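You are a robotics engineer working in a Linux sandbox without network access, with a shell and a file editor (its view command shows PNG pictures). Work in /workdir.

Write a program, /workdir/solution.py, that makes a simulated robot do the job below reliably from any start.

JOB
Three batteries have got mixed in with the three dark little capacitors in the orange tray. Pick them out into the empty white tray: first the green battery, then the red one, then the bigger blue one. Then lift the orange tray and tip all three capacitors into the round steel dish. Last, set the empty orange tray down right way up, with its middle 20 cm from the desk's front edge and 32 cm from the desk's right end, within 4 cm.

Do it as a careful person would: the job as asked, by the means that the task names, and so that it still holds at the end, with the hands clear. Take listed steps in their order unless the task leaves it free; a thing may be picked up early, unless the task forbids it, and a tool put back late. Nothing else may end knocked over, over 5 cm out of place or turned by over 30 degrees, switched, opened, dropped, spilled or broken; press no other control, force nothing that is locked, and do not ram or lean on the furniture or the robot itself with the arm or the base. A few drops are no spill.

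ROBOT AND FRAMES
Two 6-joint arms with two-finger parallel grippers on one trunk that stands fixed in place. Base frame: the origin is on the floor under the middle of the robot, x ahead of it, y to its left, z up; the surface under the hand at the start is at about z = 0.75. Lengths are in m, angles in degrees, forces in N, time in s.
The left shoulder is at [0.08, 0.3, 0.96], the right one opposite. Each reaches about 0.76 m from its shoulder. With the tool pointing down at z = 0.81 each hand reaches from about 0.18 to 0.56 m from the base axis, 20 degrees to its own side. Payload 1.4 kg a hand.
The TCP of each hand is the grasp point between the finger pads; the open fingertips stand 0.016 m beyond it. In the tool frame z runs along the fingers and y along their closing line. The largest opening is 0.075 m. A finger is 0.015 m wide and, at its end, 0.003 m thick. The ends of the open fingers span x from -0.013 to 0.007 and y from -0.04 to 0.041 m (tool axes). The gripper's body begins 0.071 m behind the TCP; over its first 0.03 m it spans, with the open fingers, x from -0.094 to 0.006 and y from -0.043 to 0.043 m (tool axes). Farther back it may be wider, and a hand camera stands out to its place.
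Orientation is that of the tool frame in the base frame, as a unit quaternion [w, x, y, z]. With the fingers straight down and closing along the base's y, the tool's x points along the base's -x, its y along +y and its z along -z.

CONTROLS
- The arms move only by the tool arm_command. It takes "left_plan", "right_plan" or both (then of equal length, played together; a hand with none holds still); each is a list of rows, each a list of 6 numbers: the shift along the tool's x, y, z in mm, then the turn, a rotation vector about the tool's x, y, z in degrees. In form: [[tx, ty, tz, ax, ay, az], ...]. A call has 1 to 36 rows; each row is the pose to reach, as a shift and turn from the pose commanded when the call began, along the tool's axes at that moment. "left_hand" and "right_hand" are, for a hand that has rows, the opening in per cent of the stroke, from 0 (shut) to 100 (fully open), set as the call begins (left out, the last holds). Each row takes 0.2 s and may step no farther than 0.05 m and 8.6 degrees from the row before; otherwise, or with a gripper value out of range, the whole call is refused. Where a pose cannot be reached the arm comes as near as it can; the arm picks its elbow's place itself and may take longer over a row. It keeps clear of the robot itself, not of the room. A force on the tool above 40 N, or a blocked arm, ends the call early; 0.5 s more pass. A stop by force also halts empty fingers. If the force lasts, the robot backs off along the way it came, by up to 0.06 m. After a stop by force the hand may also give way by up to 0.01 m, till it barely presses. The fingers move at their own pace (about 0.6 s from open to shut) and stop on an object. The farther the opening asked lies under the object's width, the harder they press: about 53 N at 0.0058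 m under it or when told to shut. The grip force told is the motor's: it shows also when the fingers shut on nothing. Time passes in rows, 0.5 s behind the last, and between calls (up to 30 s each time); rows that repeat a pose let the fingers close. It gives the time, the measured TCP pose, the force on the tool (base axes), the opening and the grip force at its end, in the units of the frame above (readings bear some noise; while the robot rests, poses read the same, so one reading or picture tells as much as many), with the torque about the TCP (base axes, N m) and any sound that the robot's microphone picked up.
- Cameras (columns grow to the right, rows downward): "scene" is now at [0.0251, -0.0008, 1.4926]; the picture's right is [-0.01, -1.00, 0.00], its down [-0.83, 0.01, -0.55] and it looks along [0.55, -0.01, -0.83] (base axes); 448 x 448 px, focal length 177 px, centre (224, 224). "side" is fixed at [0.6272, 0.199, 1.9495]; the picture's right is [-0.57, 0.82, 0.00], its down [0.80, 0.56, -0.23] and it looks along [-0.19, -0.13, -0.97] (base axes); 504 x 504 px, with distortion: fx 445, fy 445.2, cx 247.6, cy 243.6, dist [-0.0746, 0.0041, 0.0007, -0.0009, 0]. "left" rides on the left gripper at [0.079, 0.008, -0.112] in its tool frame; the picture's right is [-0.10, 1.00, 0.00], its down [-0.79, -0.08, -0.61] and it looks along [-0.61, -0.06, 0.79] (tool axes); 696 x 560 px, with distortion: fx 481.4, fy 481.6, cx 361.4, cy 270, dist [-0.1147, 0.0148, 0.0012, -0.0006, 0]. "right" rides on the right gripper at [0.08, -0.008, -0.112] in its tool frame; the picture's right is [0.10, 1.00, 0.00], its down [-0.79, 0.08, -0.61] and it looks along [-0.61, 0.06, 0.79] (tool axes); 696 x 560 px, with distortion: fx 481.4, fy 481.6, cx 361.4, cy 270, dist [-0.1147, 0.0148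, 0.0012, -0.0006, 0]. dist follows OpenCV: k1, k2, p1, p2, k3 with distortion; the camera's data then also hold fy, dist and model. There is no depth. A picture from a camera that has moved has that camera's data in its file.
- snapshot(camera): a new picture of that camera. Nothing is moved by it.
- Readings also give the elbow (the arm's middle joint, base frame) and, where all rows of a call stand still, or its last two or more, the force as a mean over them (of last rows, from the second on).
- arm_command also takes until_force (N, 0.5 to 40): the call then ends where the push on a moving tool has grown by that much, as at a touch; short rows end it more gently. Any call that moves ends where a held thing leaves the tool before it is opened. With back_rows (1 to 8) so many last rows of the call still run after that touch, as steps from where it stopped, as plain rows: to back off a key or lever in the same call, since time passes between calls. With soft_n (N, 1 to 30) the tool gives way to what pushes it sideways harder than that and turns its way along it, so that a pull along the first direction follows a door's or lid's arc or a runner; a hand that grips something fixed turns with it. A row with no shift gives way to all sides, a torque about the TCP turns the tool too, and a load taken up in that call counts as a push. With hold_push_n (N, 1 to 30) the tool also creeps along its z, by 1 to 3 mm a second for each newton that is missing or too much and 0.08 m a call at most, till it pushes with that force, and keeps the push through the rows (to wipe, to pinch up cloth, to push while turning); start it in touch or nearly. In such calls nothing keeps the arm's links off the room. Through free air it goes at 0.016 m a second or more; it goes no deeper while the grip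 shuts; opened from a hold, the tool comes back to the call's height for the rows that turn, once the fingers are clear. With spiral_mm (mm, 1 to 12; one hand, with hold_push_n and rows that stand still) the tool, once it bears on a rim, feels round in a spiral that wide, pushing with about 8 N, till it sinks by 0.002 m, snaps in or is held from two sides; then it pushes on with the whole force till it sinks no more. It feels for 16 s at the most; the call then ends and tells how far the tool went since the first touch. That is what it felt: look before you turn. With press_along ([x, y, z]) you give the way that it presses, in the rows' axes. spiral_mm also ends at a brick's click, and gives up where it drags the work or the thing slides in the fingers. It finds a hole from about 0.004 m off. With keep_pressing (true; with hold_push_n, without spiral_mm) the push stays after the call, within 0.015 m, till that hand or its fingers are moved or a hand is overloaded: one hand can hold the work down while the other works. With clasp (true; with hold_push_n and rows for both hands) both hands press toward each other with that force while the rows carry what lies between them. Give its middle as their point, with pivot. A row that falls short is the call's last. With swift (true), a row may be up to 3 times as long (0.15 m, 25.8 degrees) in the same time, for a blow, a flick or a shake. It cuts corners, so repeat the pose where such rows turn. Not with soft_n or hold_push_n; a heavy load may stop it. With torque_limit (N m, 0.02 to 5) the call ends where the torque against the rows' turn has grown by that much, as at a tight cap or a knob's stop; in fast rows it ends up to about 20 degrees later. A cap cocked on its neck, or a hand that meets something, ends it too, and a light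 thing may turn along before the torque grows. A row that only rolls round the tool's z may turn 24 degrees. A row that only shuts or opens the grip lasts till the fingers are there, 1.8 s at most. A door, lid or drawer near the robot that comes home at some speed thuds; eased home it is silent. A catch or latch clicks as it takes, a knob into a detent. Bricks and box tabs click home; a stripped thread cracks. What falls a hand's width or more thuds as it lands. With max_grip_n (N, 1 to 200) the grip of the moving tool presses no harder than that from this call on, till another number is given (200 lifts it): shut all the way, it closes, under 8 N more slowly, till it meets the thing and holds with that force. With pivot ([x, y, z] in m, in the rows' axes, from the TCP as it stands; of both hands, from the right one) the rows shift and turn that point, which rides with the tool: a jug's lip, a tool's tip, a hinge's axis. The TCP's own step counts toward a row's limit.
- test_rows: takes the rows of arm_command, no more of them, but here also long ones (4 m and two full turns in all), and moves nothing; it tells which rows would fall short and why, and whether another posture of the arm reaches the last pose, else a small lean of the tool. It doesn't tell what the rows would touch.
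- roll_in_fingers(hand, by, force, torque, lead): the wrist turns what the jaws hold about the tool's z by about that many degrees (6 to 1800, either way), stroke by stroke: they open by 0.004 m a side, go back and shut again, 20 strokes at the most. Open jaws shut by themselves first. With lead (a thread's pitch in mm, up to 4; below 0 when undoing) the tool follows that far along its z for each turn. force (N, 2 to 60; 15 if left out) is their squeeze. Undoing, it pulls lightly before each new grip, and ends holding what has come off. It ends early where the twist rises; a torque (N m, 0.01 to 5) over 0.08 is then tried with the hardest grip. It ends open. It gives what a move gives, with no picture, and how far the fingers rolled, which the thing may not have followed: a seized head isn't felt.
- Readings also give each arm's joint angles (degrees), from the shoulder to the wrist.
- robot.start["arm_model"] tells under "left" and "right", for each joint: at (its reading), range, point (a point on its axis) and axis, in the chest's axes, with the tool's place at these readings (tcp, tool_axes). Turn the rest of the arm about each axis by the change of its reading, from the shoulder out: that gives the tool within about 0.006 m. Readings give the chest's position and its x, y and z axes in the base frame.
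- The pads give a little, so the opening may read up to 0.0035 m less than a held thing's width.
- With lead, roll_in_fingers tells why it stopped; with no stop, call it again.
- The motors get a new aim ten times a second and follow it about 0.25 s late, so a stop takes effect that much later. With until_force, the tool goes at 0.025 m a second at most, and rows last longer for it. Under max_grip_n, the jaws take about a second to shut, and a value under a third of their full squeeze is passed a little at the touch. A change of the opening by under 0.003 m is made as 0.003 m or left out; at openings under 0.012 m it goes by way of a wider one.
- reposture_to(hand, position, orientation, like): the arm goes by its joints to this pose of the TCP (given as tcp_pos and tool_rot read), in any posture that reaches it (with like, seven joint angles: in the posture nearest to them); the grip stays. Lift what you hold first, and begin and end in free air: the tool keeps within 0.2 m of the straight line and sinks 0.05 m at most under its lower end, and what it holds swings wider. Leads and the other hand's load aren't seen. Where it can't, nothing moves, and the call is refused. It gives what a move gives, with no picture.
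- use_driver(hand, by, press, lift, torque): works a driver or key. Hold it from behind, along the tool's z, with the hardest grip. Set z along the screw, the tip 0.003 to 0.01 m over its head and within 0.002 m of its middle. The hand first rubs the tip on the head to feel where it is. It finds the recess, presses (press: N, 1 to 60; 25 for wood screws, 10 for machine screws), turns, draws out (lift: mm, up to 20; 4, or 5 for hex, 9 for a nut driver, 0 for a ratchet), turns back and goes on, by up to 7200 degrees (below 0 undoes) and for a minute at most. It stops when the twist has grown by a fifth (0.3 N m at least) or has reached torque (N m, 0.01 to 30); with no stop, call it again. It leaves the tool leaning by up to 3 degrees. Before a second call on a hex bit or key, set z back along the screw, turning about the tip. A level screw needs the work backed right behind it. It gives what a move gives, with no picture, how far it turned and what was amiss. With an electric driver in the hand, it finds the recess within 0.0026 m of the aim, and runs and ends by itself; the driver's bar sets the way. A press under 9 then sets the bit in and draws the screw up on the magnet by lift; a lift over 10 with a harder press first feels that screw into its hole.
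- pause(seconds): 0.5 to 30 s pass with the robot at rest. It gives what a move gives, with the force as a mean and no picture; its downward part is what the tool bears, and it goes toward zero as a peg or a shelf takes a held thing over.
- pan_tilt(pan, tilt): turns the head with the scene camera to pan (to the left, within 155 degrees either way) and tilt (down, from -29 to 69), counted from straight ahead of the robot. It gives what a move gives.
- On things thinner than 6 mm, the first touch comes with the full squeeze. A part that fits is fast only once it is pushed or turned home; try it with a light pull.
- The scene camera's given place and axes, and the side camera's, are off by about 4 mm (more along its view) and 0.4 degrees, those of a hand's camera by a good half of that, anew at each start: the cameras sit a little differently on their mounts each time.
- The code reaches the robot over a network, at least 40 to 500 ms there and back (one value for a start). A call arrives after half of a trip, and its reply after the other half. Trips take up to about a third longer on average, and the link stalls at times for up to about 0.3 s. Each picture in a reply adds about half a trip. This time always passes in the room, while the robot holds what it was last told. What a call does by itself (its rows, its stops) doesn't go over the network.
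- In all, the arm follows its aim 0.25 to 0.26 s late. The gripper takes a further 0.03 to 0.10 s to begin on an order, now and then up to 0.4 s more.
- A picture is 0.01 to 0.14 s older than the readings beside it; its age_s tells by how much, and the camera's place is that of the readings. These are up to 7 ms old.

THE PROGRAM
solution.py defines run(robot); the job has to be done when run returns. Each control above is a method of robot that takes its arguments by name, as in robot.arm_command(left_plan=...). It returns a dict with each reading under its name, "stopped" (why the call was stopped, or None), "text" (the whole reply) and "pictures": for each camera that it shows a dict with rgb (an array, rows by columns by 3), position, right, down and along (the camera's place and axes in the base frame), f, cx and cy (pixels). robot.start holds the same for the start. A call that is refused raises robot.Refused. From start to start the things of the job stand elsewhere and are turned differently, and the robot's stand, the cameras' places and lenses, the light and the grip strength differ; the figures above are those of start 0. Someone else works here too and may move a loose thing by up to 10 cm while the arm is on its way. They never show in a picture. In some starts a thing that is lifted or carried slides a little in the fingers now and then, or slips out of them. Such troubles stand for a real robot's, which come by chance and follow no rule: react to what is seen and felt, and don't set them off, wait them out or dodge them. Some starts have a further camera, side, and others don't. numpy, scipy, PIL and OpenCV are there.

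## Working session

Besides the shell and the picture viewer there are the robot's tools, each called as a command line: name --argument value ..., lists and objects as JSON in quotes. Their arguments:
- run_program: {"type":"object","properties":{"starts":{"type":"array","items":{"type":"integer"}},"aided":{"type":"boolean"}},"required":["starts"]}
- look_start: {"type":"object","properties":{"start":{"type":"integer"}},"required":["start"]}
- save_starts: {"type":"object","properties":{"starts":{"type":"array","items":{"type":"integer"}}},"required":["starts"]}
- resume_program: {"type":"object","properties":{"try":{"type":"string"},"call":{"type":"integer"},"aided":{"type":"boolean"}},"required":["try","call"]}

Start 0 reads:
clock: 0.0
left_tcp_pos: [0.3972, 0.3015, 0.8853]
left_tool_rot: [0.002, -0.002, 1.0, -0.004]
left_wrist_force: [-0.3, 0.1, -0.7]
left_wrist_torque: [-0.01, 0.0, -0.03]
left_grip_width: 0.0751
left_grasp_force: 0.1
left_joint angles: [-0.5, 26.6, 0.0, 93.3, 59.9, 89.5, -0.3]
left_elbow: [0.1979, 0.3012, 1.1961]
right_tcp_pos: [0.3979, -0.3024, 0.8847]
right_tool_rot: [0.002, 0.0, 1.0, -0.003]
right_wrist_force: [-0.3, -0.4, -0.7]
right_wrist_torque: [-0.02, 0.02, 0.01]
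right_grip_width: 0.0751
right_grasp_force: 0.1
right_joint angles: [-0.2, 26.7, 0.0, 93.3, 59.8, 90.4, -0.2]
right_elbow: [0.1991, -0.3, 1.1958]
chest position: [-0.0002, -0.0002, 0.96]
chest axes: [[1.0, 0.0, 0.0], [0.0, 1.0, 0.0], [0.0, 0.0, 1.0]]
head pan, tilt: [-0.6, 56.6]
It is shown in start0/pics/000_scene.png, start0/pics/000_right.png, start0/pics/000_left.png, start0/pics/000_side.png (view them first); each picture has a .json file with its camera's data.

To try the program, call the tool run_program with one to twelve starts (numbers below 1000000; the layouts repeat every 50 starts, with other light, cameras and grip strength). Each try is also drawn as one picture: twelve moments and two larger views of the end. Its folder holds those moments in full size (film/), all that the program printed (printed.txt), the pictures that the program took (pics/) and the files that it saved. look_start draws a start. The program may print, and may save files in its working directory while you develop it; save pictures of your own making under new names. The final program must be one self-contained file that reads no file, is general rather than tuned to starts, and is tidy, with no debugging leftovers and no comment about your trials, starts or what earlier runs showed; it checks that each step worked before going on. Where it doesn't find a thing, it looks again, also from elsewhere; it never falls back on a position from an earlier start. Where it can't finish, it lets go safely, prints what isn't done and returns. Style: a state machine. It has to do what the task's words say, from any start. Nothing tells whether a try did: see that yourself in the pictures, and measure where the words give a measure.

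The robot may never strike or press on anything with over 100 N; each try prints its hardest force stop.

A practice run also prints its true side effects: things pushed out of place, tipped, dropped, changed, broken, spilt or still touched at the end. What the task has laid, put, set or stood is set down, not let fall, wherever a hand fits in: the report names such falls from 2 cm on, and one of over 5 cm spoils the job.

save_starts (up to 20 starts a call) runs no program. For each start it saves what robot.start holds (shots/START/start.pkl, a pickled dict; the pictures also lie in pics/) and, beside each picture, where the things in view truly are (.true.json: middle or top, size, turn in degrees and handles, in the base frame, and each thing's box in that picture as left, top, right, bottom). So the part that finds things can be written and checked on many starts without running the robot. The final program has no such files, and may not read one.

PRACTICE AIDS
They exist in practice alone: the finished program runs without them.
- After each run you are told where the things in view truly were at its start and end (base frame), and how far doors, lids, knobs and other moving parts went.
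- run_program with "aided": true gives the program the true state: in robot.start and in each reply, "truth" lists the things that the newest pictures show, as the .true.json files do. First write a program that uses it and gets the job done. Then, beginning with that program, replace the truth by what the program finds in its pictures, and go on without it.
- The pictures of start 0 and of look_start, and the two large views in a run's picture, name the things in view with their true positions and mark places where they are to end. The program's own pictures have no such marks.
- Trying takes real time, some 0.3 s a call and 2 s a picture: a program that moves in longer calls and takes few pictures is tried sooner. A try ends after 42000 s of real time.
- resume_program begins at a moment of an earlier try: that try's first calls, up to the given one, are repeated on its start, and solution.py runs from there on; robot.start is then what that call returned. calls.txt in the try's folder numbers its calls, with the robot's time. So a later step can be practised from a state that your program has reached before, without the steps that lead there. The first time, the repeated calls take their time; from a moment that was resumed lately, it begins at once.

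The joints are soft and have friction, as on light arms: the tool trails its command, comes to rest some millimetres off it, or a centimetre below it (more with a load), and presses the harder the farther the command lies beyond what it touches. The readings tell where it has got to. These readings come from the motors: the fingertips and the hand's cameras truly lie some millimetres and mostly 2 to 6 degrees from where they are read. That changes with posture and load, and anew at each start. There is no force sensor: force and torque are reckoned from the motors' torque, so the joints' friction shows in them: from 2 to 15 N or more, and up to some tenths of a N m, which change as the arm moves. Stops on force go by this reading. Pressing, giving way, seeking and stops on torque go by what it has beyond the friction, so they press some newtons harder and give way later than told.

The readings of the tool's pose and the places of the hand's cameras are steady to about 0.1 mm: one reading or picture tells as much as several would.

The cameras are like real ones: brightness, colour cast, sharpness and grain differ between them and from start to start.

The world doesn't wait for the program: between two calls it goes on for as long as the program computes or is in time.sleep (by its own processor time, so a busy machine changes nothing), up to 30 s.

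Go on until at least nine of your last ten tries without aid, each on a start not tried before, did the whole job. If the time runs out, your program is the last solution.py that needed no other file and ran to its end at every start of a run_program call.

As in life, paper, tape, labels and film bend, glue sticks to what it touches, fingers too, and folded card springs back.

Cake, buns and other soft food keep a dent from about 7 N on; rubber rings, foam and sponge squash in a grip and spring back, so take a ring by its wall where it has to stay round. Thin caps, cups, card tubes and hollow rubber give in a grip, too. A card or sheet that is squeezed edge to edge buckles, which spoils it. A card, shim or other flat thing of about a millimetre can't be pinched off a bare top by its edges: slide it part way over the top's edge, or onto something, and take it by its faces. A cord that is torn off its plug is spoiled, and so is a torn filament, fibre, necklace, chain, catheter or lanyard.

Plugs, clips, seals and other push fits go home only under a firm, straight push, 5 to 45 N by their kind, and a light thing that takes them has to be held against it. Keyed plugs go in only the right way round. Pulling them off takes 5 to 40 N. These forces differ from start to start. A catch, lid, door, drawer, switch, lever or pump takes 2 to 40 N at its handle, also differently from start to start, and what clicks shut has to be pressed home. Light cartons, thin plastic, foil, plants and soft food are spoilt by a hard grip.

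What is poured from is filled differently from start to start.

```bash
cd /workdir && ls -laR . | head -50 && nproc && python3 -c "import cv2, scipy, numpy; print(cv2.__version__, scipy.__version__, numpy.__version__)"
```

```text
.:
total 16
drwxr-xr-x  4 agent agent 4096 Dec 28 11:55 .
drwxr-xr-x 22 root  root  4096 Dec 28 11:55 ..
drwxr-xr-x  2 agent agent 4096 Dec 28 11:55 pics
drwxr-xr-x  3 agent agent 4096 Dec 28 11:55 start0

./pics:
total 8
drwxr-xr-x 2 agent agent 4096 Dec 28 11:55 .
drwxr-xr-x 4 agent agent 4096 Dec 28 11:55 ..

./start0:
total 12
drwxr-xr-x 3 agent agent 4096 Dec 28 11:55 .
drwxr-xr-x 4 agent agent 4096 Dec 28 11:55 ..
drwxr-xr-x 2 agent agent 4096 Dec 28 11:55 pics

./start0/pics:
total 1476
drwxr-xr-x 2 agent agent   4096 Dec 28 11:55 .
drwxr-xr-x 3 agent agent   4096 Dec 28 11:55 ..
-rw-r--r-- 1 agent agent    277 Jan  1  1970 000_left.json
-rw-r--r-- 1 agent agent 444118 Jan  1  1970 000_left.png
-rw-r--r-- 1 agent agent    279 Jan  1  1970 000_right.json
-rw-r--r-- 1 agent agent 464428 Jan  1  1970 000_right.png
-rw-r--r-- 1 agent agent    200 Jan  1  1970 000_scene.json
-rw-r--r-- 1 agent agent 243943 Jan  1  1970 000_scene.png
-rw-r--r-- 1 agent agent    273 Jan  1  1970 000_side.json
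-rw-r--r-- 1 agent agent 326945 Jan  1  1970 000_side.png
2
4.12.0 1.16.1 2.3.5
```

View /workdir/start0/pics/000_scene.png

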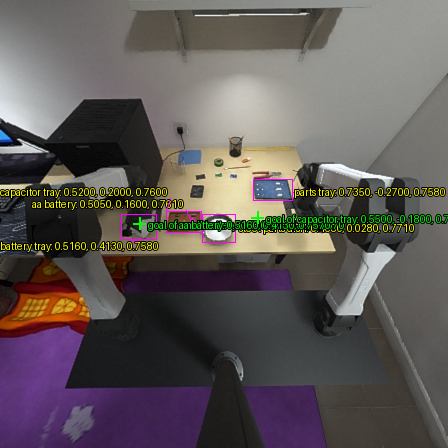

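View /workdir/start0/pics/000_right.png

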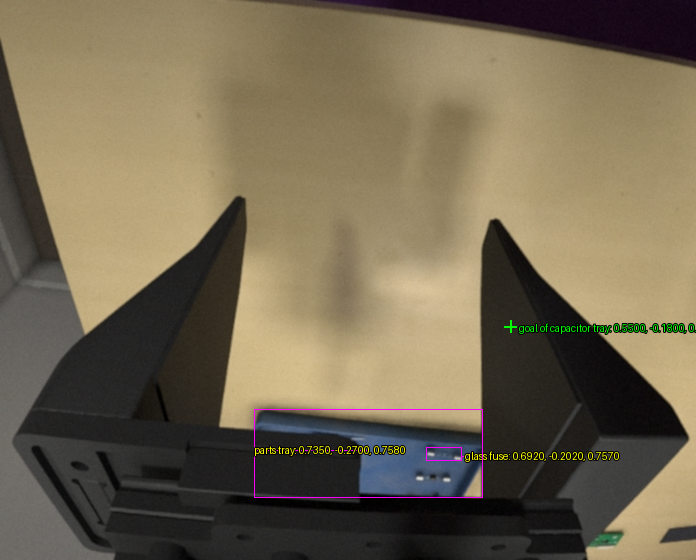

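View /workdir/start0/pics/000_left.png

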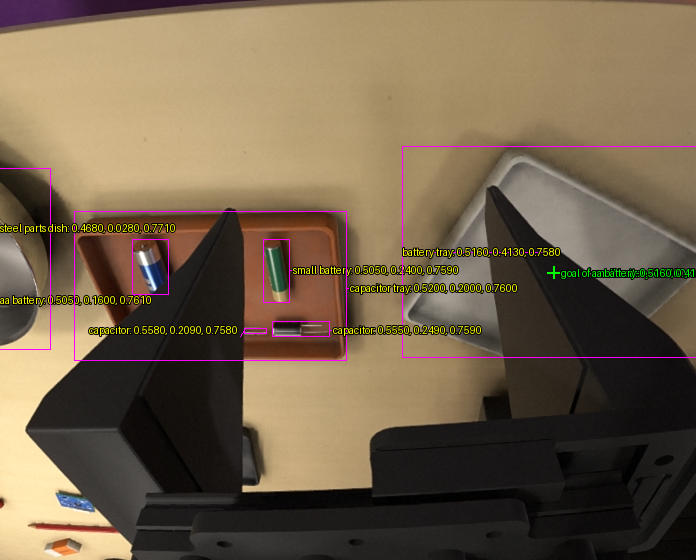

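View /workdir/start0/pics/000_side.png

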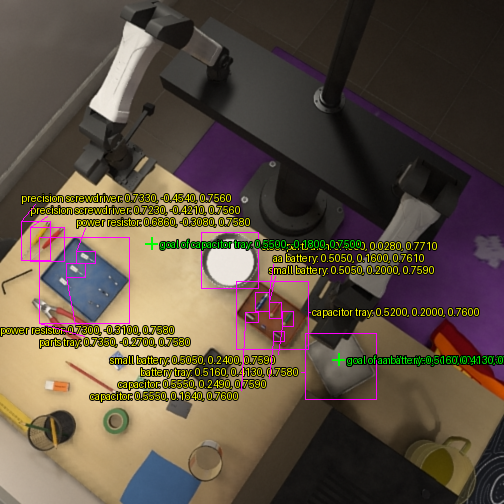

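save_starts --starts '[0,1,2,3,4,5,6,7,8,9,10,11,12,13,14,15,16,17,18,19]'

```text
shots/0: start.pkl, pics/000_scene.true.json, pics/000_right.true.json, pics/000_left.true.json, pics/000_side.true.json
shots/1: start.pkl, pics/000_scene.true.json, pics/000_right.true.json, pics/000_left.true.json, pics/000_side.true.json
shots/2: start.pkl, pics/000_scene.true.json, pics/000_right.true.json, pics/000_left.true.json, pics/000_side.true.json
shots/3: start.pkl, pics/000_scene.true.json, pics/000_right.true.json, pics/000_left.true.json, pics/000_side.true.json
shots/4: start.pkl, pics/000_scene.true.json, pics/000_right.true.json, pics/000_left.true.json, pics/000_side.true.json
shots/5: start.pkl, pics/000_scene.true.json, pics/000_right.true.json, pics/000_left.true.json, pics/000_side.true.json
shots/6: start.pkl, pics/000_scene.true.json, pics/000_right.true.json, pics/000_left.true.json, pics/000_side.true.json
shots/7: start.pkl, pics/000_scene.true.json, pics/000_right.true.json, pics/000_left.true.json, pics/000_side.true.json
shots/8: start.pkl, pics/000_scene.true.json, pics/000_right.true.json, pics/000_left.true.json, pics/000_side.true.json
shots/9: start.pkl, pics/000_scene.true.json, pics/000_right.true.json, pics/000_left.true.json, pics/000_side.true.json
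shots/10: start.pkl, pics/000_scene.true.json, pics/000_right.true.json, pics/000_left.true.json, pics/000_side.true.json
shots/11: start.pkl, pics/000_scene.true.json, pics/000_right.true.json, pics/000_left.true.json, pics/000_side.true.json
shots/12: start.pkl, pics/000_scene.true.json, pics/000_right.true.json, pics/000_left.true.json, pics/000_side.true.json
shots/13: start.pkl, pics/000_scene.true.json, pics/000_right.true.json, pics/000_left.true.json, pics/000_side.true.json
shots/14: start.pkl, pics/000_scene.true.json, pics/000_right.true.json, pics/000_left.true.json, pics/000_side.true.json
shots/15: start.pkl, pics/000_scene.true.json, pics/000_right.true.json, pics/000_left.true.json, pics/000_side.true.json
shots/16: start.pkl, pics/000_scene.true.json, pics/000_right.true.json, pics/000_left.true.json, pics/000_side.true.json
shots/17: start.pkl, pics/000_scene.true.json, pics/000_right.true.json, pics/000_left.true.json, pics/000_side.true.json
shots/18: start.pkl, pics/000_scene.true.json, pics/000_right.true.json, pics/000_left.true.json, pics/000_side.true.json
shots/19: start.pkl, pics/000_scene.true.json, pics/000_right.true.json, pics/000_left.true.json, pics/000_side.true.json
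```

```bash
cd /workdir && for f in start0/pics/*.json; do echo $f; cat $f; echo; done; ls -R shots | head -40
```

```text
start0/pics/000_left.json
{"position": [0.317, 0.3106, 0.9975], "right": [0.0943, 0.9955, -0.008], "down": [0.7859, -0.0695, 0.6145], "along": [0.6111, -0.0642, -0.7889], "f": 481.4, "cx": 361.4, "cy": 270.0, "fy": 481.6, "dist": [-0.1147, 0.0148, 0.0012, -0.0006, 0], "model": "radial", "age_s": 0.028}
start0/pics/000_right.json
{"position": [0.3171, -0.3087, 0.9962], "right": [-0.0978, 0.9952, -0.0059], "down": [0.7845, 0.0807, 0.6149], "along": [0.6123, 0.0556, -0.7886], "f": 481.4, "cx": 361.4, "cy": 270.0, "fy": 481.6, "dist": [-0.1147, 0.0148, 0.0012, -0.0006, 0], "model": "radial", "age_s": 0.031}
start0/pics/000_scene.json
{"position": [0.0251, -0.0008, 1.4926], "right": [-0.0113, -0.9999, 0.0], "down": [-0.8346, 0.0094, -0.5508], "along": [0.5508, -0.0062, -0.8346], "f": 176.9, "cx": 224.0, "cy": 224.0, "age_s": 0.021}
start0/pics/000_side.json
{"position": [0.6272, 0.199, 1.9495], "right": [-0.574, 0.8188, 0.0], "down": [0.7974, 0.559, -0.2271], "along": [-0.186, -0.1304, -0.9739], "f": 445.0, "cx": 247.6, "cy": 243.6, "fy": 445.2, "dist": [-0.0746, 0.0041, 0.0007, -0.0009, 0], "model": "radial", "age_s": 0.054}
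shots:
0
1
10
11
12
13
14
15
16
17
18
19
2
3
4
5
6
7
8
9

shots/0:
pics
start.pkl

shots/0/pics:
000_left.json
000_left.png
000_left.true.json
000_right.json
000_right.png
000_right.true.json
000_scene.json
000_scene.png
000_scene.true.json
000_side.json
000_side.png
000_side.true.json
```

save_starts --starts '[20,21,22,23,24,25,26,27,28,29,30,31,32,33,34,35,36,37,38,39]'

```text
shots/20: start.pkl, pics/000_scene.true.json, pics/000_right.true.json, pics/000_left.true.json, pics/000_side.true.json
shots/21: start.pkl, pics/000_scene.true.json, pics/000_right.true.json, pics/000_left.true.json, pics/000_side.true.json
shots/22: start.pkl, pics/000_scene.true.json, pics/000_right.true.json, pics/000_left.true.json, pics/000_side.true.json
shots/23: start.pkl, pics/000_scene.true.json, pics/000_right.true.json, pics/000_left.true.json, pics/000_side.true.json
shots/24: start.pkl, pics/000_scene.true.json, pics/000_right.true.json, pics/000_left.true.json, pics/000_side.true.json
shots/25: start.pkl, pics/000_scene.true.json, pics/000_right.true.json, pics/000_left.true.json, pics/000_side.true.json
shots/26: start.pkl, pics/000_scene.true.json, pics/000_right.true.json, pics/000_left.true.json, pics/000_side.true.json
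shots/27: start.pkl, pics/000_scene.true.json, pics/000_right.true.json, pics/000_left.true.json, pics/000_side.true.json
shots/28: start.pkl, pics/000_scene.true.json, pics/000_right.true.json, pics/000_left.true.json, pics/000_side.true.json
shots/29: start.pkl, pics/000_scene.true.json, pics/000_right.true.json, pics/000_left.true.json, pics/000_side.true.json
shots/30: start.pkl, pics/000_scene.true.json, pics/000_right.true.json, pics/000_left.true.json, pics/000_side.true.json
shots/31: start.pkl, pics/000_scene.true.json, pics/000_right.true.json, pics/000_left.true.json, pics/000_side.true.json
shots/32: start.pkl, pics/000_scene.true.json, pics/000_right.true.json, pics/000_left.true.json, pics/000_side.true.json
shots/33: start.pkl, pics/000_scene.true.json, pics/000_right.true.json, pics/000_left.true.json, pics/000_side.true.json
shots/34: start.pkl, pics/000_scene.true.json, pics/000_right.true.json, pics/000_left.true.json, pics/000_side.true.json
shots/35: start.pkl, pics/000_scene.true.json, pics/000_right.true.json, pics/000_left.true.json, pics/000_side.true.json
shots/36: start.pkl, pics/000_scene.true.json, pics/000_right.true.json, pics/000_left.true.json, pics/000_side.true.json
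shots/37: start.pkl, pics/000_scene.true.json, pics/000_right.true.json, pics/000_left.true.json, pics/000_side.true.json
shots/38: start.pkl, pics/000_scene.true.json, pics/000_right.true.json, pics/000_left.true.json, pics/000_side.true.json
shots/39: start.pkl, pics/000_scene.true.json, pics/000_right.true.json, pics/000_left.true.json, pics/000_side.true.json
```

```bash
cd /workdir && cat shots/0/pics/000_side.true.json; echo; cat shots/0/pics/000_scene.true.json; echo; cat shots/0/pics/000_left.true.json; python3 -c "
import pickle
s=pickle.load(open('shots/0/start.pkl','rb'))
for k,v in s.items():
    if k!='pictures': print(k,':',v)
print(s['pictures'].keys(), s['pictures']['left'].keys())
"
```

```text
{"time_s": 0.0, "things": [{"name": "small battery", "centre": [0.505, 0.24, 0.759], "size": [0.044, 0.01, 0.01], "yaw": 0.0, "tilt": 0, "foot_top_z": [0.754, 0.764], "box": [282, 311, 293, 326]}, {"name": "battery tray", "centre": [0.516, 0.413, 0.758], "size": [0.13, 0.15, 0.016], "yaw": -27.0, "tilt": 0, "foot_top_z": [0.75, 0.766], "box": [305, 333, 376, 399]}, {"name": "small battery", "centre": [0.505, 0.2, 0.759], "size": [0.044, 0.01, 0.01], "yaw": 0.0, "tilt": 0, "foot_top_z": [0.754, 0.764], "box": [269, 302, 281, 318]}, {"name": "aa battery", "centre": [0.505, 0.16, 0.761], "size": [0.05, 0.014, 0.015], "yaw": 0.0, "tilt": 0, "foot_top_z": [0.754, 0.768], "box": [255, 292, 269, 311]}, {"name": "capacitor tray", "centre": [0.52, 0.2, 0.76], "size": [0.16, 0.11, 0.02], "yaw": -90.0, "tilt": 0, "foot_top_z": [0.75, 0.77], "box": [236, 281, 308, 349]}, {"name": "steel parts dish", "centre": [0.468, 0.028, 0.771], "size": [0.15, 0.146, 0.042], "yaw": 178.0, "tilt": 0, "foot_top_z": [0.75, 0.792], "box": [201, 232, 258, 288]}, {"name": "capacitor", "centre":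 [0.555, 0.249, 0.759], "size": [0.038, 0.009, 0.009], "yaw": -90.0, "tilt": 0, "foot_top_z": [0.754, 0.763], "box": [273, 331, 284, 341]}, {"name": "capacitor", "centre": [0.558, 0.209, 0.758], "size": [0.03, 0.007, 0.007], "yaw": -90.0, "tilt": 0, "foot_top_z": [0.754, 0.761]}, {"name": "capacitor", "centre": [0.555, 0.164, 0.76], "size": [0.043, 0.012, 0.012], "yaw": -90.0, "tilt": 0, "foot_top_z": [0.754, 0.766], "box": [245, 312, 258, 322]}, {"name": "bare desk strip", "top": [0.48, 0.07, 0.75], "size": [1.1, 0.24], "yaw": -90.0}, {"name": "power resistor", "centre": [0.686, -0.308, 0.758], "size": [0.068, 0.01, 0.009], "yaw": -84.0, "tilt": 0, "foot_top_z": [0.754, 0.763], "box": [76, 251, 95, 263]}, {"name": "glass fuse", "centre": [0.692, -0.202, 0.757], "size": [0.032, 0.006, 0.006], "yaw": -98.0, "tilt": 0, "foot_top_z": [0.754, 0.76]}, {"name": "precision screwdriver", "centre": [0.723, -0.421, 0.756], "size": [0.127, 0.012, 0.012], "yaw": -6.0, "tilt": 0, "foot_top_z": [0.75, 0.762], "box": [30, 227, 64, 261]}, {"name": "power resistor", "centre": [0.73, -0.31, 0.758], "size": [0.068, 0.01, 0.009], "yaw": -89.0, "tilt": 0, "foot_top_z": [0.754, 0.763], "box": [66, 263, 85, 277]}, {"name": "parts tray", "centre": [0.735, -0.27, 0.758], "size": [0.2, 0.15, 0.016], "yaw": -92.0, "tilt": 0, "foot_top_z": [0.75, 0.766], "box": [39, 237, 129, 323]}, {"name": "precision screwdriver", "centre": [0.733, -0.454, 0.756], "size": [0.127, 0.012, 0.012], "yaw": 3.0, "tilt": 0, "foot_top_z": [0.75, 0.762], "box": [21, 221, 50, 260]}]}
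{"time_s": 0.0, "things": [{"name": "small battery", "centre": [0.505, 0.24, 0.759], "size": [0.044, 0.01, 0.01], "yaw": 0.0, "tilt": 0, "foot_top_z": [0.754, 0.764]}, {"name": "battery tray", "centre": [0.516, 0.413, 0.758], "size": [0.13, 0.15, 0.016], "yaw": -27.0, "tilt": 0, "foot_top_z": [0.75, 0.766], "box": [121, 214, 156, 239]}, {"name": "small battery", "centre": [0.505, 0.2, 0.759], "size": [0.044, 0.01, 0.01], "yaw": 0.0, "tilt": 0, "foot_top_z": [0.754, 0.764]}, {"name": "aa battery", "centre": [0.505, 0.16, 0.761], "size": [0.05, 0.014, 0.015], "yaw": 0.0, "tilt": 0, "foot_top_z": [0.754, 0.768], "box": [190, 219, 194, 229]}, {"name": "capacitor tray", "centre": [0.52, 0.2, 0.76], "size": [0.16, 0.11, 0.02], "yaw": -90.0, "tilt": 0, "foot_top_z": [0.75, 0.77], "box": [166, 211, 201, 232]}, {"name": "steel parts dish", "centre": [0.468, 0.028, 0.771], "size": [0.15, 0.146, 0.042], "yaw": 178.0, "tilt": 0, "foot_top_z": [0.75, 0.792], "box": [202, 214, 235, 242]}, {"name": "capacitor", "centre": [0.555, 0.249, 0.759], "size": [0.038, 0.009, 0.009], "yaw": -90.0, "tilt": 0, "foot_top_z": [0.754, 0.763]}, {"name": "capacitor", "centre": [0.558, 0.209, 0.758], "size": [0.03, 0.007, 0.007], "yaw": -90.0, "tilt": 0, "foot_top_z": [0.754, 0.761]}, {"name": "capacitor", "centre": [0.555, 0.164, 0.76], "size": [0.043, 0.012, 0.012], "yaw": -90.0, "tilt": 0, "foot_top_z": [0.754, 0.766]}, {"name": "bare desk strip", "top": [0.48, 0.07, 0.75], "size": [1.1, 0.24], "yaw": -90.0}, {"name": "power resistor", "centre": [0.686, -0.308, 0.758], "size": [0.068, 0.01, 0.009], "yaw": -84.0, "tilt": 0, "foot_top_z": [0.754, 0.763]}, {"name": "glass fuse", "centre": [0.692, -0.202, 0.757], "size": [0.032, 0.006, 0.006], "yaw": -98.0, "tilt": 0, "foot_top_z": [0.754, 0.76]}, {"name":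 "precision screwdriver", "centre": [0.723, -0.421, 0.756], "size": [0.127, 0.012, 0.012], "yaw": -6.0, "tilt": 0, "foot_top_z": [0.75, 0.762]}, {"name": "power resistor", "centre": [0.73, -0.31, 0.758], "size": [0.068, 0.01, 0.009], "yaw": -89.0, "tilt": 0, "foot_top_z": [0.754, 0.763]}, {"name": "parts tray", "centre": [0.735, -0.27, 0.758], "size": [0.2, 0.15, 0.016], "yaw": -92.0, "tilt": 0, "foot_top_z": [0.75, 0.766], "box": [253, 179, 292, 200]}, {"name": "precision screwdriver", "centre": [0.733, -0.454, 0.756], "size": [0.127, 0.012, 0.012], "yaw": 3.0, "tilt": 0, "foot_top_z": [0.75, 0.762]}]}
{"time_s": 0.0, "things": [{"name": "small battery", "centre": [0.505, 0.24, 0.759], "size": [0.044, 0.01, 0.01], "yaw": 0.0, "tilt": 0, "foot_top_z": [0.754, 0.764], "box": [263, 239, 289, 302]}, {"name": "battery tray", "centre": [0.516, 0.413, 0.758], "size": [0.13, 0.15, 0.016], "yaw": -27.0, "tilt": 0, "foot_top_z": [0.75, 0.766], "box": [402, 146, 707, 357]}, {"name": "small battery", "centre": [0.505, 0.2, 0.759], "size": [0.044, 0.01, 0.01], "yaw": 0.0, "tilt": 0, "foot_top_z": [0.754, 0.764]}, {"name": "aa battery", "centre": [0.505, 0.16, 0.761], "size": [0.05, 0.014, 0.015], "yaw": 0.0, "tilt": 0, "foot_top_z": [0.754, 0.768], "box": [132, 239, 168, 294]}, {"name": "capacitor tray", "centre": [0.52, 0.2, 0.76], "size": [0.16, 0.11, 0.02], "yaw": -90.0, "tilt": 0, "foot_top_z": [0.75, 0.77], "box": [74, 211, 346, 360]}, {"name": "steel parts dish", "centre": [0.468, 0.028, 0.771], "size": [0.15, 0.146, 0.042], "yaw": 178.0, "tilt": 0, "foot_top_z": [0.75, 0.792], "box": [-16, 168, 50, 349]}, {"name": "capacitor", "centre": [0.555, 0.249, 0.759], "size": [0.038, 0.009, 0.009], "yaw": -90.0, "tilt": 0, "foot_top_z": [0.754, 0.763], "box": [272, 321, 329, 336]}, {"name":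 "capacitor", "centre": [0.558, 0.209, 0.758], "size": [0.03, 0.007, 0.007], "yaw": -90.0, "tilt": 0, "foot_top_z": [0.754, 0.761], "box": [244, 328, 266, 333]}, {"name": "capacitor", "centre": [0.555, 0.164, 0.76], "size": [0.043, 0.012, 0.012], "yaw": -90.0, "tilt": 0, "foot_top_z": [0.754, 0.766]}, {"name": "bare desk strip", "top": [0.48, 0.07, 0.75], "size": [1.1, 0.24], "yaw": -90.0}, {"name": "power resistor", "centre": [0.686, -0.308, 0.758], "size": [0.068, 0.01, 0.009], "yaw": -84.0, "tilt": 0, "foot_top_z": [0.754, 0.763]}, {"name": "glass fuse", "centre": [0.692, -0.202, 0.757], "size": [0.032, 0.006, 0.006], "yaw": -98.0, "tilt": 0, "foot_top_z": [0.754, 0.76]}, {"name": "precision screwdriver", "centre": [0.723, -0.421, 0.756], "size": [0.127, 0.012, 0.012], "yaw": -6.0, "tilt": 0, "foot_top_z": [0.75, 0.762]}, {"name": "power resistor", "centre": [0.73, -0.31, 0.758], "size": [0.068, 0.01, 0.009], "yaw": -89.0, "tilt": 0, "foot_top_z": [0.754, 0.763]}, {"name": "parts tray", "centre": [0.735, -0.27, 0.758], "size": [0.2, 0.15, 0.016], "yaw": -92.0, "tilt": 0, "foot_top_z": [0.75, 0.766]}, {"name": "precision screwdriver", "centre": [0.733, -0.454, 0.756], "size": [0.127, 0.012, 0.012], "yaw": 3.0, "tilt": 0, "foot_top_z": [0.75, 0.762]}]}stopped : None
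text : clock: 0.0
left_tcp_pos: [0.3972, 0.3015, 0.8853]
left_tool_rot: [0.002, -0.002, 1.0, -0.004]
left_wrist_force: [-0.3, 0.1, -0.7]
left_wrist_torque: [-0.01, 0.0, -0.03]
left_grip_width: 0.0751
left_grasp_force: 0.1
left_joint angles: [-0.5, 26.6, 0.0, 93.3, 59.9, 89.5, -0.3]
left_elbow: [0.1979, 0.3012, 1.1961]
right_tcp_pos: [0.3979, -0.3024, 0.8847]
right_tool_rot: [0.002, 0.0, 1.0, -0.003]
right_wrist_force: [-0.3, -0.4, -0.7]
right_wrist_torque: [-0.02, 0.02, 0.01]
right_grip_width: 0.0751
right_grasp_force: 0.1
right_joint angles: [-0.2, 26.7, 0.0, 93.3, 59.8, 90.4, -0.2]
right_elbow: [0.1991, -0.3, 1.1958]
chest position: [-0.0002, -0.0002, 0.96]
chest axes: [[1.0, 0.0, 0.0], [0.0, 1.0, 0.0], [0.0, 0.0, 1.0]]
head pan, tilt: [-0.6, 56.6]
clock : 0.0
left_tcp_pos : [0.3972, 0.3015, 0.8853]
left_tool_rot : [0.002, -0.002, 1.0, -0.004]
left_wrist_force : [-0.3, 0.1, -0.7]
left_wrist_torque : [-0.01, 0.0, -0.03]
left_grip_width : 0.0751
left_grasp_force : 0.1
left_joint angles : [-0.5, 26.6, 0.0, 93.3, 59.9, 89.5, -0.3]
left_elbow : [0.1979, 0.3012, 1.1961]
right_tcp_pos : [0.3979, -0.3024, 0.8847]
right_tool_rot : [0.002, 0.0, 1.0, -0.003]
right_wrist_force : [-0.3, -0.4, -0.7]
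right_wrist_torque : [-0.02, 0.02, 0.01]
right_grip_width : 0.0751
right_grasp_force : 0.1
right_joint angles : [-0.2, 26.7, 0.0, 93.3, 59.8, 90.4, -0.2]
right_elbow : [0.1991, -0.3, 1.1958]
chest position : [-0.0002, -0.0002, 0.96]
chest axes : [[1.0, 0.0, 0.0], [0.0, 1.0, 0.0], [0.0, 0.0, 1.0]]
head pan, tilt : [-0.6, 56.6]
arm_model : {'left': {'at': [-0.46, 26.63, 0.0, 93.31, 59.9, 89.49, -0.26], 'range': [[-148.0, 173.0], [-88.0, 118.0], [0.0, 0.0], [2.0, 175.0], [-88.0, 88.0], [2.0, 178.0], [-118.0, 118.0]], 'point': [[0.06, 0.3, -0.0409], [0.08, 0.3001, 0.0], [0.08, 0.3001, 0.0], [0.1983, 0.3011, 0.236], [0.4406, 0.303, 0.1657], [0.4803, 0.3034, 0.0918], [0.4409, 0.3027, 0.0564]], 'axis': [[0.0, 0.0, -1.0], [-0.008, 1.0, 0.0], [0.0, 0.0, 0.0], [-0.008, 1.0, 0.0], [-0.008, 1.0, 0.0], [1.0, 0.008, 0.0028], [-0.0028, 0.009, 1.0]], 'slides': [False, False, False, False, False, False, False], 'tcp': [0.3973, 0.3014, -0.0747], 'tool_axes': [[-1.0, -0.0034, -0.0028], [-0.0034, 1.0, -0.009], [0.0028, -0.009, -1.0]]}, 'right': {'at': [-0.21, 26.73, 0.0, 93.26, 59.76, 90.36, -0.24], 'range': [[-148.0, 173.0], [-88.0, 118.0], [0.0, 0.0], [2.0, 175.0], [-88.0, 88.0], [2.0, 178.0], [-118.0, 118.0]], 'point': [[0.06, -0.3, -0.0409], [0.08, -0.3, 0.0], [0.08, -0.3, 0.0], [0.1987, -0.3005, 0.2358], [0.4409, -0.3013, 0.1653], [0.4808, -0.3015, 0.0915], [0.4414, -0.3016, 0.056]], 'axis': [[0.0, 0.0, 1.0], [0.0036, 1.0, 0.0], [0.0, 0.0, 0.0], [0.0036, 1.0, 0.0], [0.0036, 1.0, 0.0], [-1.0, 0.0036, -0.0043], [0.0043, -0.0062, -1.0]], 'slides': [False, False, False, False, False, False, False], 'tcp': [0.398, -0.3024, -0.0752], 'tool_axes': [[-1.0, -0.0006, -0.0043], [-0.0006, 1.0, -0.0062], [0.0043, -0.0062, -1.0]]}}
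dict_keys(['scene', 'right', 'left', 'side']) dict_keys(['position', 'right', 'down', 'along', 'f', 'cx', 'cy', 'fy', 'dist', 'model', 'age_s', 'rgb'])
```

save_starts --starts '[40,41,42,43,44,45,46,47,48,49,50,51,52,53,54,55,56,57,58,59]'

```text
shots/40: start.pkl, pics/000_scene.true.json, pics/000_right.true.json, pics/000_left.true.json, pics/000_side.true.json
shots/41: start.pkl, pics/000_scene.true.json, pics/000_right.true.json, pics/000_left.true.json, pics/000_side.true.json
shots/42: start.pkl, pics/000_scene.true.json, pics/000_right.true.json, pics/000_left.true.json, pics/000_side.true.json
shots/43: start.pkl, pics/000_scene.true.json, pics/000_right.true.json, pics/000_left.true.json, pics/000_side.true.json
shots/44: start.pkl, pics/000_scene.true.json, pics/000_right.true.json, pics/000_left.true.json, pics/000_side.true.json
shots/45: start.pkl, pics/000_scene.true.json, pics/000_right.true.json, pics/000_left.true.json, pics/000_side.true.json
shots/46: start.pkl, pics/000_scene.true.json, pics/000_right.true.json, pics/000_left.true.json, pics/000_side.true.json
shots/47: start.pkl, pics/000_scene.true.json, pics/000_right.true.json, pics/000_left.true.json, pics/000_side.true.json
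shots/48: start.pkl, pics/000_scene.true.json, pics/000_right.true.json, pics/000_left.true.json, pics/000_side.true.json
shots/49: start.pkl, pics/000_scene.true.json, pics/000_right.true.json, pics/000_left.true.json, pics/000_side.true.json
shots/50: start.pkl, pics/000_scene.true.json, pics/000_right.true.json, pics/000_left.true.json, pics/000_side.true.json
shots/51: start.pkl, pics/000_scene.true.json, pics/000_right.true.json, pics/000_left.true.json, pics/000_side.true.json
shots/52: start.pkl, pics/000_scene.true.json, pics/000_right.true.json, pics/000_left.true.json, pics/000_side.true.json
shots/53: start.pkl, pics/000_scene.true.json, pics/000_right.true.json, pics/000_left.true.json, pics/000_side.true.json
shots/54: start.pkl, pics/000_scene.true.json, pics/000_right.true.json, pics/000_left.true.json, pics/000_side.true.json
shots/55: start.pkl, pics/000_scene.true.json, pics/000_right.true.json, pics/000_left.true.json, pics/000_side.true.json
shots/56: start.pkl, pics/000_scene.true.json, pics/000_right.true.json, pics/000_left.true.json, pics/000_side.true.json
shots/57: start.pkl, pics/000_scene.true.json, pics/000_right.true.json, pics/000_left.true.json, pics/000_side.true.json
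shots/58: start.pkl, pics/000_scene.true.json, pics/000_right.true.json, pics/000_left.true.json, pics/000_side.true.json
shots/59: start.pkl, pics/000_scene.true.json, pics/000_right.true.json, pics/000_left.true.json, pics/000_side.true.json
```

```bash
cd /workdir && mkdir -p dev && cat > dev/summ.py <<'E'
import json,pickle,glob,os,numpy as np
for i in range(60):
    d=f'shots/{i}'
    if not os.path.exists(d): continue
    s=pickle.load(open(d+'/start.pkl','rb'))
    T={}
    things=[]
    for f in glob.glob(d+'/pics/*.true.json'):
        for t in json.load(open(f))['things']:
            t.pop('box',None)
            if t not in things: things.append(t)
    def g(n): return [t for t in things if t['name']==n]
    def p(t): return '(%.3f %.3f %4.0f)'%((t.get('centre') or t.get('top'))[0],(t.get('centre') or t.get('top'))[1],t['yaw'])
    print(i,list(s['pictures'].keys())[3:],'O',*map(p,g('capacitor tray')),'W',*map(p,g('battery tray')),'D',*map(p,g('steel parts dish')),'strip',*map(p,g('bare desk strip')),[ (t['top'][2],t['size']) for t in g('bare desk strip')],'L',s['left_tcp_pos'], s['head pan, tilt'])
E
python3 dev/summ.py
```

```text
0 ['side'] O (0.520 0.200  -90) W (0.516 0.413  -27) D (0.468 0.028  178) strip (0.480 0.070  -90) [(0.75, [1.1, 0.24])] L [0.3972, 0.3015, 0.8853] [-0.6, 56.6]
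1 ['side'] O (0.470 0.100  -90) W (0.453 0.360  106) D (0.410 -0.100  -90) strip (0.430 -0.030  -90) [(0.75, [1.1, 0.24])] L [0.3961, 0.2992, 0.8858] [-4.1, 62.7]
2 ['side'] O (0.570 0.150  -90) W (0.570 0.383   28) D (0.563 -0.029   99) strip (0.530 0.020  -90) [(0.75, [1.1, 0.24])] L [0.3984, 0.2999, 0.8857] [-1.6, 44.4]
3 ['side'] O (0.570 0.150  -90) W (0.575 0.369   96) D (0.547 -0.060  -90) strip (0.530 0.020  -90) [(0.75, [1.1, 0.24])] L [0.3982, 0.3029, 0.8858] [-5.1, 46.7]
4 ['side'] O (0.520 0.100  -90) W (0.521 0.380  -18) D (0.460 -0.100  -90) strip (0.480 -0.030  -90) [(0.75, [1.1, 0.24])] L [0.3974, 0.3006, 0.885] [-0.9, 54.3]
5 ['side'] O (0.520 0.100  -90) W (0.525 0.345  164) D (0.453 -0.087   82) strip (0.480 -0.030  -90) [(0.75, [1.1, 0.24])] L [0.3976, 0.2983, 0.8847] [-3.9, 63.6]
6 ['side'] O (0.570 0.100  -90) W (0.555 0.314 -138) D (0.647 -0.095  -20) strip (0.530 -0.030  -90) [(0.75, [1.1, 0.24])] L [0.3973, 0.3006, 0.8849] [10.2, 46.0]
7 ['side'] O (0.470 0.200  -90) W (0.465 0.476  154) D (0.449 0.013   87) strip (0.430 0.070  -90) [(0.75, [1.1, 0.24])] L [0.3975, 0.2975, 0.8855] [5.3, 60.4]
8 ['side'] O (0.570 0.200  -90) W (0.557 0.422 -161) D (0.492 0.008 -108) strip (0.530 0.070  -90) [(0.75, [1.1, 0.24])] L [0.3969, 0.3032, 0.8858] [-3.2, 54.0]
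9 ['side'] O (0.470 0.150  -90) W (0.476 0.402  164) D (0.512 -0.041   94) strip (0.430 0.020  -90) [(0.75, [1.1, 0.24])] L [0.3977, 0.2988, 0.8856] [2.0, 52.2]
10 ['side'] O (0.520 0.150  -90) W (0.512 0.426 -148) D (0.459 -0.035   10) strip (0.480 0.020  -90) [(0.75, [1.1, 0.24])] L [0.3972, 0.3027, 0.8859] [1.2, 58.8]
11 ['side'] O (0.520 0.150  -90) W (0.503 0.352  112) D (0.444 -0.041  -87) strip (0.480 0.020  -90) [(0.75, [1.1, 0.24])] L [0.3987, 0.2996, 0.8843] [3.9, 68.8]
12 ['side'] O (0.470 0.200  -90) W (0.452 0.475   83) D (0.418 0.018 -171) strip (0.430 0.070  -90) [(0.75, [1.1, 0.24])] L [0.3969, 0.2986, 0.8855] [1.2, 55.7]
13 ['side'] O (0.520 0.200  -90) W (0.525 0.427 -174) D (0.522 0.000  -88) strip (0.480 0.070  -90) [(0.75, [1.1, 0.24])] L [0.3988, 0.2997, 0.8857] [1.5, 65.5]
14 ['side'] O (0.520 0.150  -90) W (0.511 0.413  -57) D (0.438 -0.043   96) strip (0.480 0.020  -90) [(0.75, [1.1, 0.24])] L [0.3989, 0.2996, 0.8851] [2.0, 67.7]
15 ['side'] O (0.470 0.150  -90) W (0.457 0.392  155) D (0.470 -0.037 -165) strip (0.430 0.020  -90) [(0.75, [1.1, 0.24])] L [0.3945, 0.3009, 0.8883] [0.8, 63.5]
16 ['side'] O (0.520 0.150  -90) W (0.503 0.348  121) D (0.466 -0.028  -83) strip (0.480 0.020  -90) [(0.75, [1.1, 0.24])] L [0.3977, 0.2999, 0.8844] [2.3, 55.0]
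17 ['side'] O (0.470 0.150  -90) W (0.470 0.343  174) D (0.420 -0.041   22) strip (0.430 0.020  -90) [(0.75, [1.1, 0.24])] L [0.3934, 0.2978, 0.8887] [3.1, 53.9]
18 ['side'] O (0.570 0.150  -90) W (0.552 0.404   61) D (0.558 -0.024 -177) strip (0.530 0.020  -90) [(0.75, [1.1, 0.24])] L [0.3935, 0.2993, 0.8918] [-2.7, 61.0]
19 ['side'] O (0.520 0.150  -90) W (0.505 0.325   99) D (0.445 -0.057   86) strip (0.480 0.020  -90) [(0.75, [1.1, 0.24])] L [0.3971, 0.3032, 0.8859] [1.9, 63.9]
20 ['side'] O (0.520 0.100  -90) W (0.508 0.337  -62) D (0.449 -0.095   94) strip (0.480 -0.030  -90) [(0.75, [1.1, 0.24])] L [0.3974, 0.2988, 0.8854] [-2.5, 68.5]
21 ['side'] O (0.570 0.200  -90) W (0.551 0.420 -153) D (0.569 -0.002   -3) strip (0.530 0.070  -90) [(0.75, [1.1, 0.24])] L [0.3977, 0.3025, 0.8856] [-3.0, 43.0]
22 ['side'] O (0.520 0.200  -90) W (0.512 0.494 -178) D (0.496 0.019 -177) strip (0.480 0.070  -90) [(0.75, [1.1, 0.24])] L [0.3963, 0.3003, 0.8852] [-0.3, 51.7]
23 ['side'] O (0.570 0.200  -90) W (0.560 0.404    6) D (0.523 0.007  112) strip (0.530 0.070  -90) [(0.75, [1.1, 0.24])] L [0.3981, 0.3032, 0.8869] [-5.4, 43.4]
24 ['side'] O (0.520 0.150  -90) W (0.506 0.354  -95) D (0.440 -0.042  -72) strip (0.480 0.020  -90) [(0.75, [1.1, 0.24])] L [0.3978, 0.2976, 0.8845] [3.7, 63.3]
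25 ['side'] O (0.520 0.150  -90) W (0.524 0.392  -23) D (0.517 -0.056   94) strip (0.480 0.020  -90) [(0.75, [1.1, 0.24])] L [0.3951, 0.3003, 0.889] [2.1, 66.7]
26 ['side'] O (0.520 0.150  -90) W (0.501 0.346  160) D (0.461 -0.056  174) strip (0.480 0.020  -90) [(0.75, [1.1, 0.24])] L [0.3964, 0.2972, 0.8847] [2.8, 52.1]
27 ['side'] O (0.470 0.150  -90) W (0.455 0.345  -43) D (0.445 -0.039  -96) strip (0.430 0.020  -90) [(0.75, [1.1, 0.24])] L [0.3987, 0.2993, 0.8859] [0.9, 62.7]
28 ['side'] O (0.520 0.200  -90) W (0.510 0.418 -104) D (0.487 0.016   -4) strip (0.480 0.070  -90) [(0.75, [1.1, 0.24])] L [0.3936, 0.2976, 0.8908] [-1.7, 49.6]
29 ['side'] O (0.520 0.150  -90) W (0.529 0.435   15) D (0.559 -0.031  177) strip (0.480 0.020  -90) [(0.75, [1.1, 0.24])] L [0.3981, 0.3005, 0.8859] [0.3, 63.9]
30 ['side'] O (0.520 0.150  -90) W (0.514 0.380 -170) D (0.499 -0.035  174) strip (0.480 0.020  -90) [(0.75, [1.1, 0.24])] L [0.3999, 0.301, 0.8858] [0.8, 62.3]
31 ['side'] O (0.520 0.100  -90) W (0.519 0.337  -74) D (0.434 -0.094 -101) strip (0.480 -0.030  -90) [(0.75, [1.1, 0.24])] L [0.3971, 0.2997, 0.8848] [-1.9, 64.5]
32 ['side'] O (0.520 0.150  -90) W (0.503 0.408  142) D (0.514 -0.039   95) strip (0.480 0.020  -90) [(0.75, [1.1, 0.24])] L [0.3979, 0.3022, 0.8863] [1.9, 60.0]
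33 ['side'] O (0.520 0.200  -90) W (0.508 0.390  177) D (0.481 0.013  -18) strip (0.480 0.070  -90) [(0.75, [1.1, 0.24])] L [0.3968, 0.2974, 0.8847] [-1.5, 68.6]
34 ['side'] O (0.520 0.100  -90) W (0.523 0.386  -81) D (0.522 -0.098   90) strip (0.480 -0.030  -90) [(0.75, [1.1, 0.24])] L [0.3932, 0.3032, 0.8884] [-3.9, 50.3]
35 ['side'] O (0.570 0.100  -90) W (0.552 0.339 -133) D (0.548 -0.081    7) strip (0.530 -0.030  -90) [(0.75, [1.1, 0.24])] L [0.3974, 0.2992, 0.8855] [14.6, 48.9]
36 ['side'] O (0.520 0.100  -90) W (0.507 0.327   50) D (0.472 -0.097  -15) strip (0.480 -0.030  -90) [(0.75, [1.1, 0.24])] L [0.3977, 0.2975, 0.8845] [-3.3, 58.0]
37 ['side'] O (0.520 0.150  -90) W (0.515 0.399 -118) D (0.480 -0.040  -18) strip (0.480 0.020  -90) [(0.75, [1.1, 0.24])] L [0.3974, 0.3027, 0.8845] [3.2, 64.3]
38 ['side'] O (0.570 0.200  -90) W (0.585 0.408    6) D (0.484 0.011  -85) strip (0.530 0.070  -90) [(0.75, [1.1, 0.24])] L [0.3963, 0.2975, 0.8857] [-2.2, 56.8]
39 ['side'] O (0.570 0.150  -90) W (0.567 0.365 -172) D (0.531 -0.039  110) strip (0.530 0.020  -90) [(0.75, [1.1, 0.24])] L [0.3983, 0.2988, 0.8854] [-3.3, 46.4]
40 ['side'] O (0.570 0.200  -90) W (0.578 0.400 -171) D (0.557 0.018    0) strip (0.530 0.070  -90) [(0.75, [1.1, 0.24])] L [0.3983, 0.3028, 0.8865] [-4.1, 62.3]
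41 ['side'] O (0.470 0.200  -90) W (0.473 0.463  -80) D (0.472 0.003   10) strip (0.430 0.070  -90) [(0.75, [1.1, 0.24])] L [0.3975, 0.3015, 0.8848] [0.5, 58.8]
42 ['side'] O (0.520 0.100  -90) W (0.517 0.264   90) D (0.448 -0.093  172) strip (0.480 -0.030  -90) [(0.75, [1.1, 0.24])] L [0.3981, 0.3032, 0.8853] [-1.8, 58.1]
43 ['side'] O (0.470 0.150  -90) W (0.463 0.368    4) D (0.468 -0.052 -177) strip (0.430 0.020  -90) [(0.75, [1.1, 0.24])] L [0.3977, 0.3001, 0.8851] [2.7, 50.7]
44 ['side'] O (0.520 0.150  -90) W (0.505 0.354  -42) D (0.537 -0.026  176) strip (0.480 0.020  -90) [(0.75, [1.1, 0.24])] L [0.3974, 0.3007, 0.8849] [1.0, 45.7]
45 ['side'] O (0.520 0.150  -90) W (0.547 0.383    1) D (0.500 -0.065   -1) strip (0.480 0.020  -90) [(0.75, [1.1, 0.24])] L [0.398, 0.3001, 0.8849] [2.3, 53.4]
46 ['side'] O (0.470 0.150  -90) W (0.474 0.432   96) D (0.363 -0.040  179) strip (0.430 0.020  -90) [(0.75, [1.1, 0.24])] L [0.3973, 0.2977, 0.8855] [1.9, 62.9]
47 ['side'] O (0.570 0.150  -90) W (0.552 0.408   71) D (0.567 -0.057   -4) strip (0.530 0.020  -90) [(0.75, [1.1, 0.24])] L [0.3982, 0.3005, 0.885] [-1.5, 63.1]
48 ['side'] O (0.470 0.100  -90) W (0.461 0.313 -131) D (0.391 -0.087 -100) strip (0.430 -0.030  -90) [(0.75, [1.1, 0.24])] L [0.3975, 0.2992, 0.8855] [-3.2, 56.4]
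49 ['side'] O (0.520 0.200  -90) W (0.519 0.467  164) D (0.418 -0.011  -91) strip (0.480 0.070  -90) [(0.75, [1.1, 0.24])] L [0.3983, 0.3006, 0.8848] [0.8, 65.1]
50 ['side'] O (0.520 0.200  -90) W (0.516 0.413  -27) D (0.468 0.028  178) strip (0.480 0.070  -90) [(0.75, [1.1, 0.24])] L [0.3972, 0.3031, 0.8856] [0.4, 57.8]
51 ['side'] O (0.470 0.100  -90) W (0.453 0.360  106) D (0.410 -0.100  -90) strip (0.430 -0.030  -90) [(0.75, [1.1, 0.24])] L [0.3965, 0.2996, 0.8858] [-5.0, 68.8]
52 ['side'] O (0.570 0.150  -90) W (0.570 0.383   28) D (0.563 -0.029   99) strip (0.530 0.020  -90) [(0.75, [1.1, 0.24])] L [0.3982, 0.2978, 0.8848] [-3.0, 62.5]
53 ['side'] O (0.570 0.150  -90) W (0.575 0.369   96) D (0.547 -0.060  -90) strip (0.530 0.020  -90) [(0.75, [1.1, 0.24])] L [0.3976, 0.3011, 0.8855] [-7.6, 60.6]
54 ['side'] O (0.520 0.100  -90) W (0.521 0.380  -18) D (0.460 -0.100  -90) strip (0.480 -0.030  -90) [(0.75, [1.1, 0.24])] L [0.3974, 0.3004, 0.8851] [-1.5, 64.6]
55 ['side'] O (0.520 0.100  -90) W (0.525 0.345  164) D (0.453 -0.087   82) strip (0.480 -0.030  -90) [(0.75, [1.1, 0.24])] L [0.3971, 0.2997, 0.8852] [-4.1, 63.1]
56 ['side'] O (0.570 0.100  -90) W (0.555 0.314 -138) D (0.647 -0.095  -20) strip (0.530 -0.030  -90) [(0.75, [1.1, 0.24])] L [0.3977, 0.299, 0.8845] [6.7, 48.9]
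57 ['side'] O (0.470 0.200  -90) W (0.465 0.476  154) D (0.449 0.013   87) strip (0.430 0.070  -90) [(0.75, [1.1, 0.24])] L [0.3974, 0.2992, 0.8846] [3.6, 64.4]
58 ['side'] O (0.570 0.200  -90) W (0.557 0.422 -161) D (0.492 0.008 -108) strip (0.530 0.070  -90) [(0.75, [1.1, 0.24])] L [0.3966, 0.2992, 0.8851] [1.1, 64.6]
59 ['side'] O (0.470 0.150  -90) W (0.476 0.402  164) D (0.512 -0.041   94) strip (0.430 0.020  -90) [(0.75, [1.1, 0.24])] L [0.3981, 0.3, 0.8858] [3.0, 52.8]
```

```bash
cd /workdir && cat > dev/mont.py <<'E'
import sys,cv2,numpy as np
def montage(ims,cols,out,labels=None,scale=1):
    h=max(i.shape[0] for i in ims); w=max(i.shape[1] for i in ims)
    rows=(len(ims)+cols-1)//cols
    M=np.zeros((rows*h,cols*w,3),np.uint8)
    for k,i in enumerate(ims):
        i=i.copy()
        if labels: cv2.putText(i,str(labels[k]),(5,18),0,0.6,(0,255,255),2)
        M[k//cols*h:k//cols*h+i.shape[0],k%cols*w:k%cols*w+i.shape[1]]=i
    if scale!=1: M=cv2.resize(M,None,fx=scale,fy=scale,interpolation=cv2.INTER_AREA if scale<1 else cv2.INTER_CUBIC)
    cv2.imwrite(out,M)
if __name__=='__main__':
    out,cols,scale=sys.argv[1],int(sys.argv[2]),float(sys.argv[3])
    fs=sys.argv[4:]
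    montage([cv2.imread(f) for f in fs],cols,out,[f.replace('/pics','').replace('.png','')[-26:] for f in fs],scale)
E
python3 dev/mont.py dev/m1.png 4 1 shots/{1,2,3,4,5,6,7,8,9,10,11,12}/pics/000_scene.png
python3 dev/mont.py dev/m2.png 4 0.7 shots/{1,2,3,4,5,6,7,8,9,10,11,12}/pics/000_left.png
python3 dev/mont.py dev/m3.png 4 0.9 shots/{1,2,3,4,5,6,7,8,9,10,11,12}/pics/000_side.png
```

```text
(no output)
```

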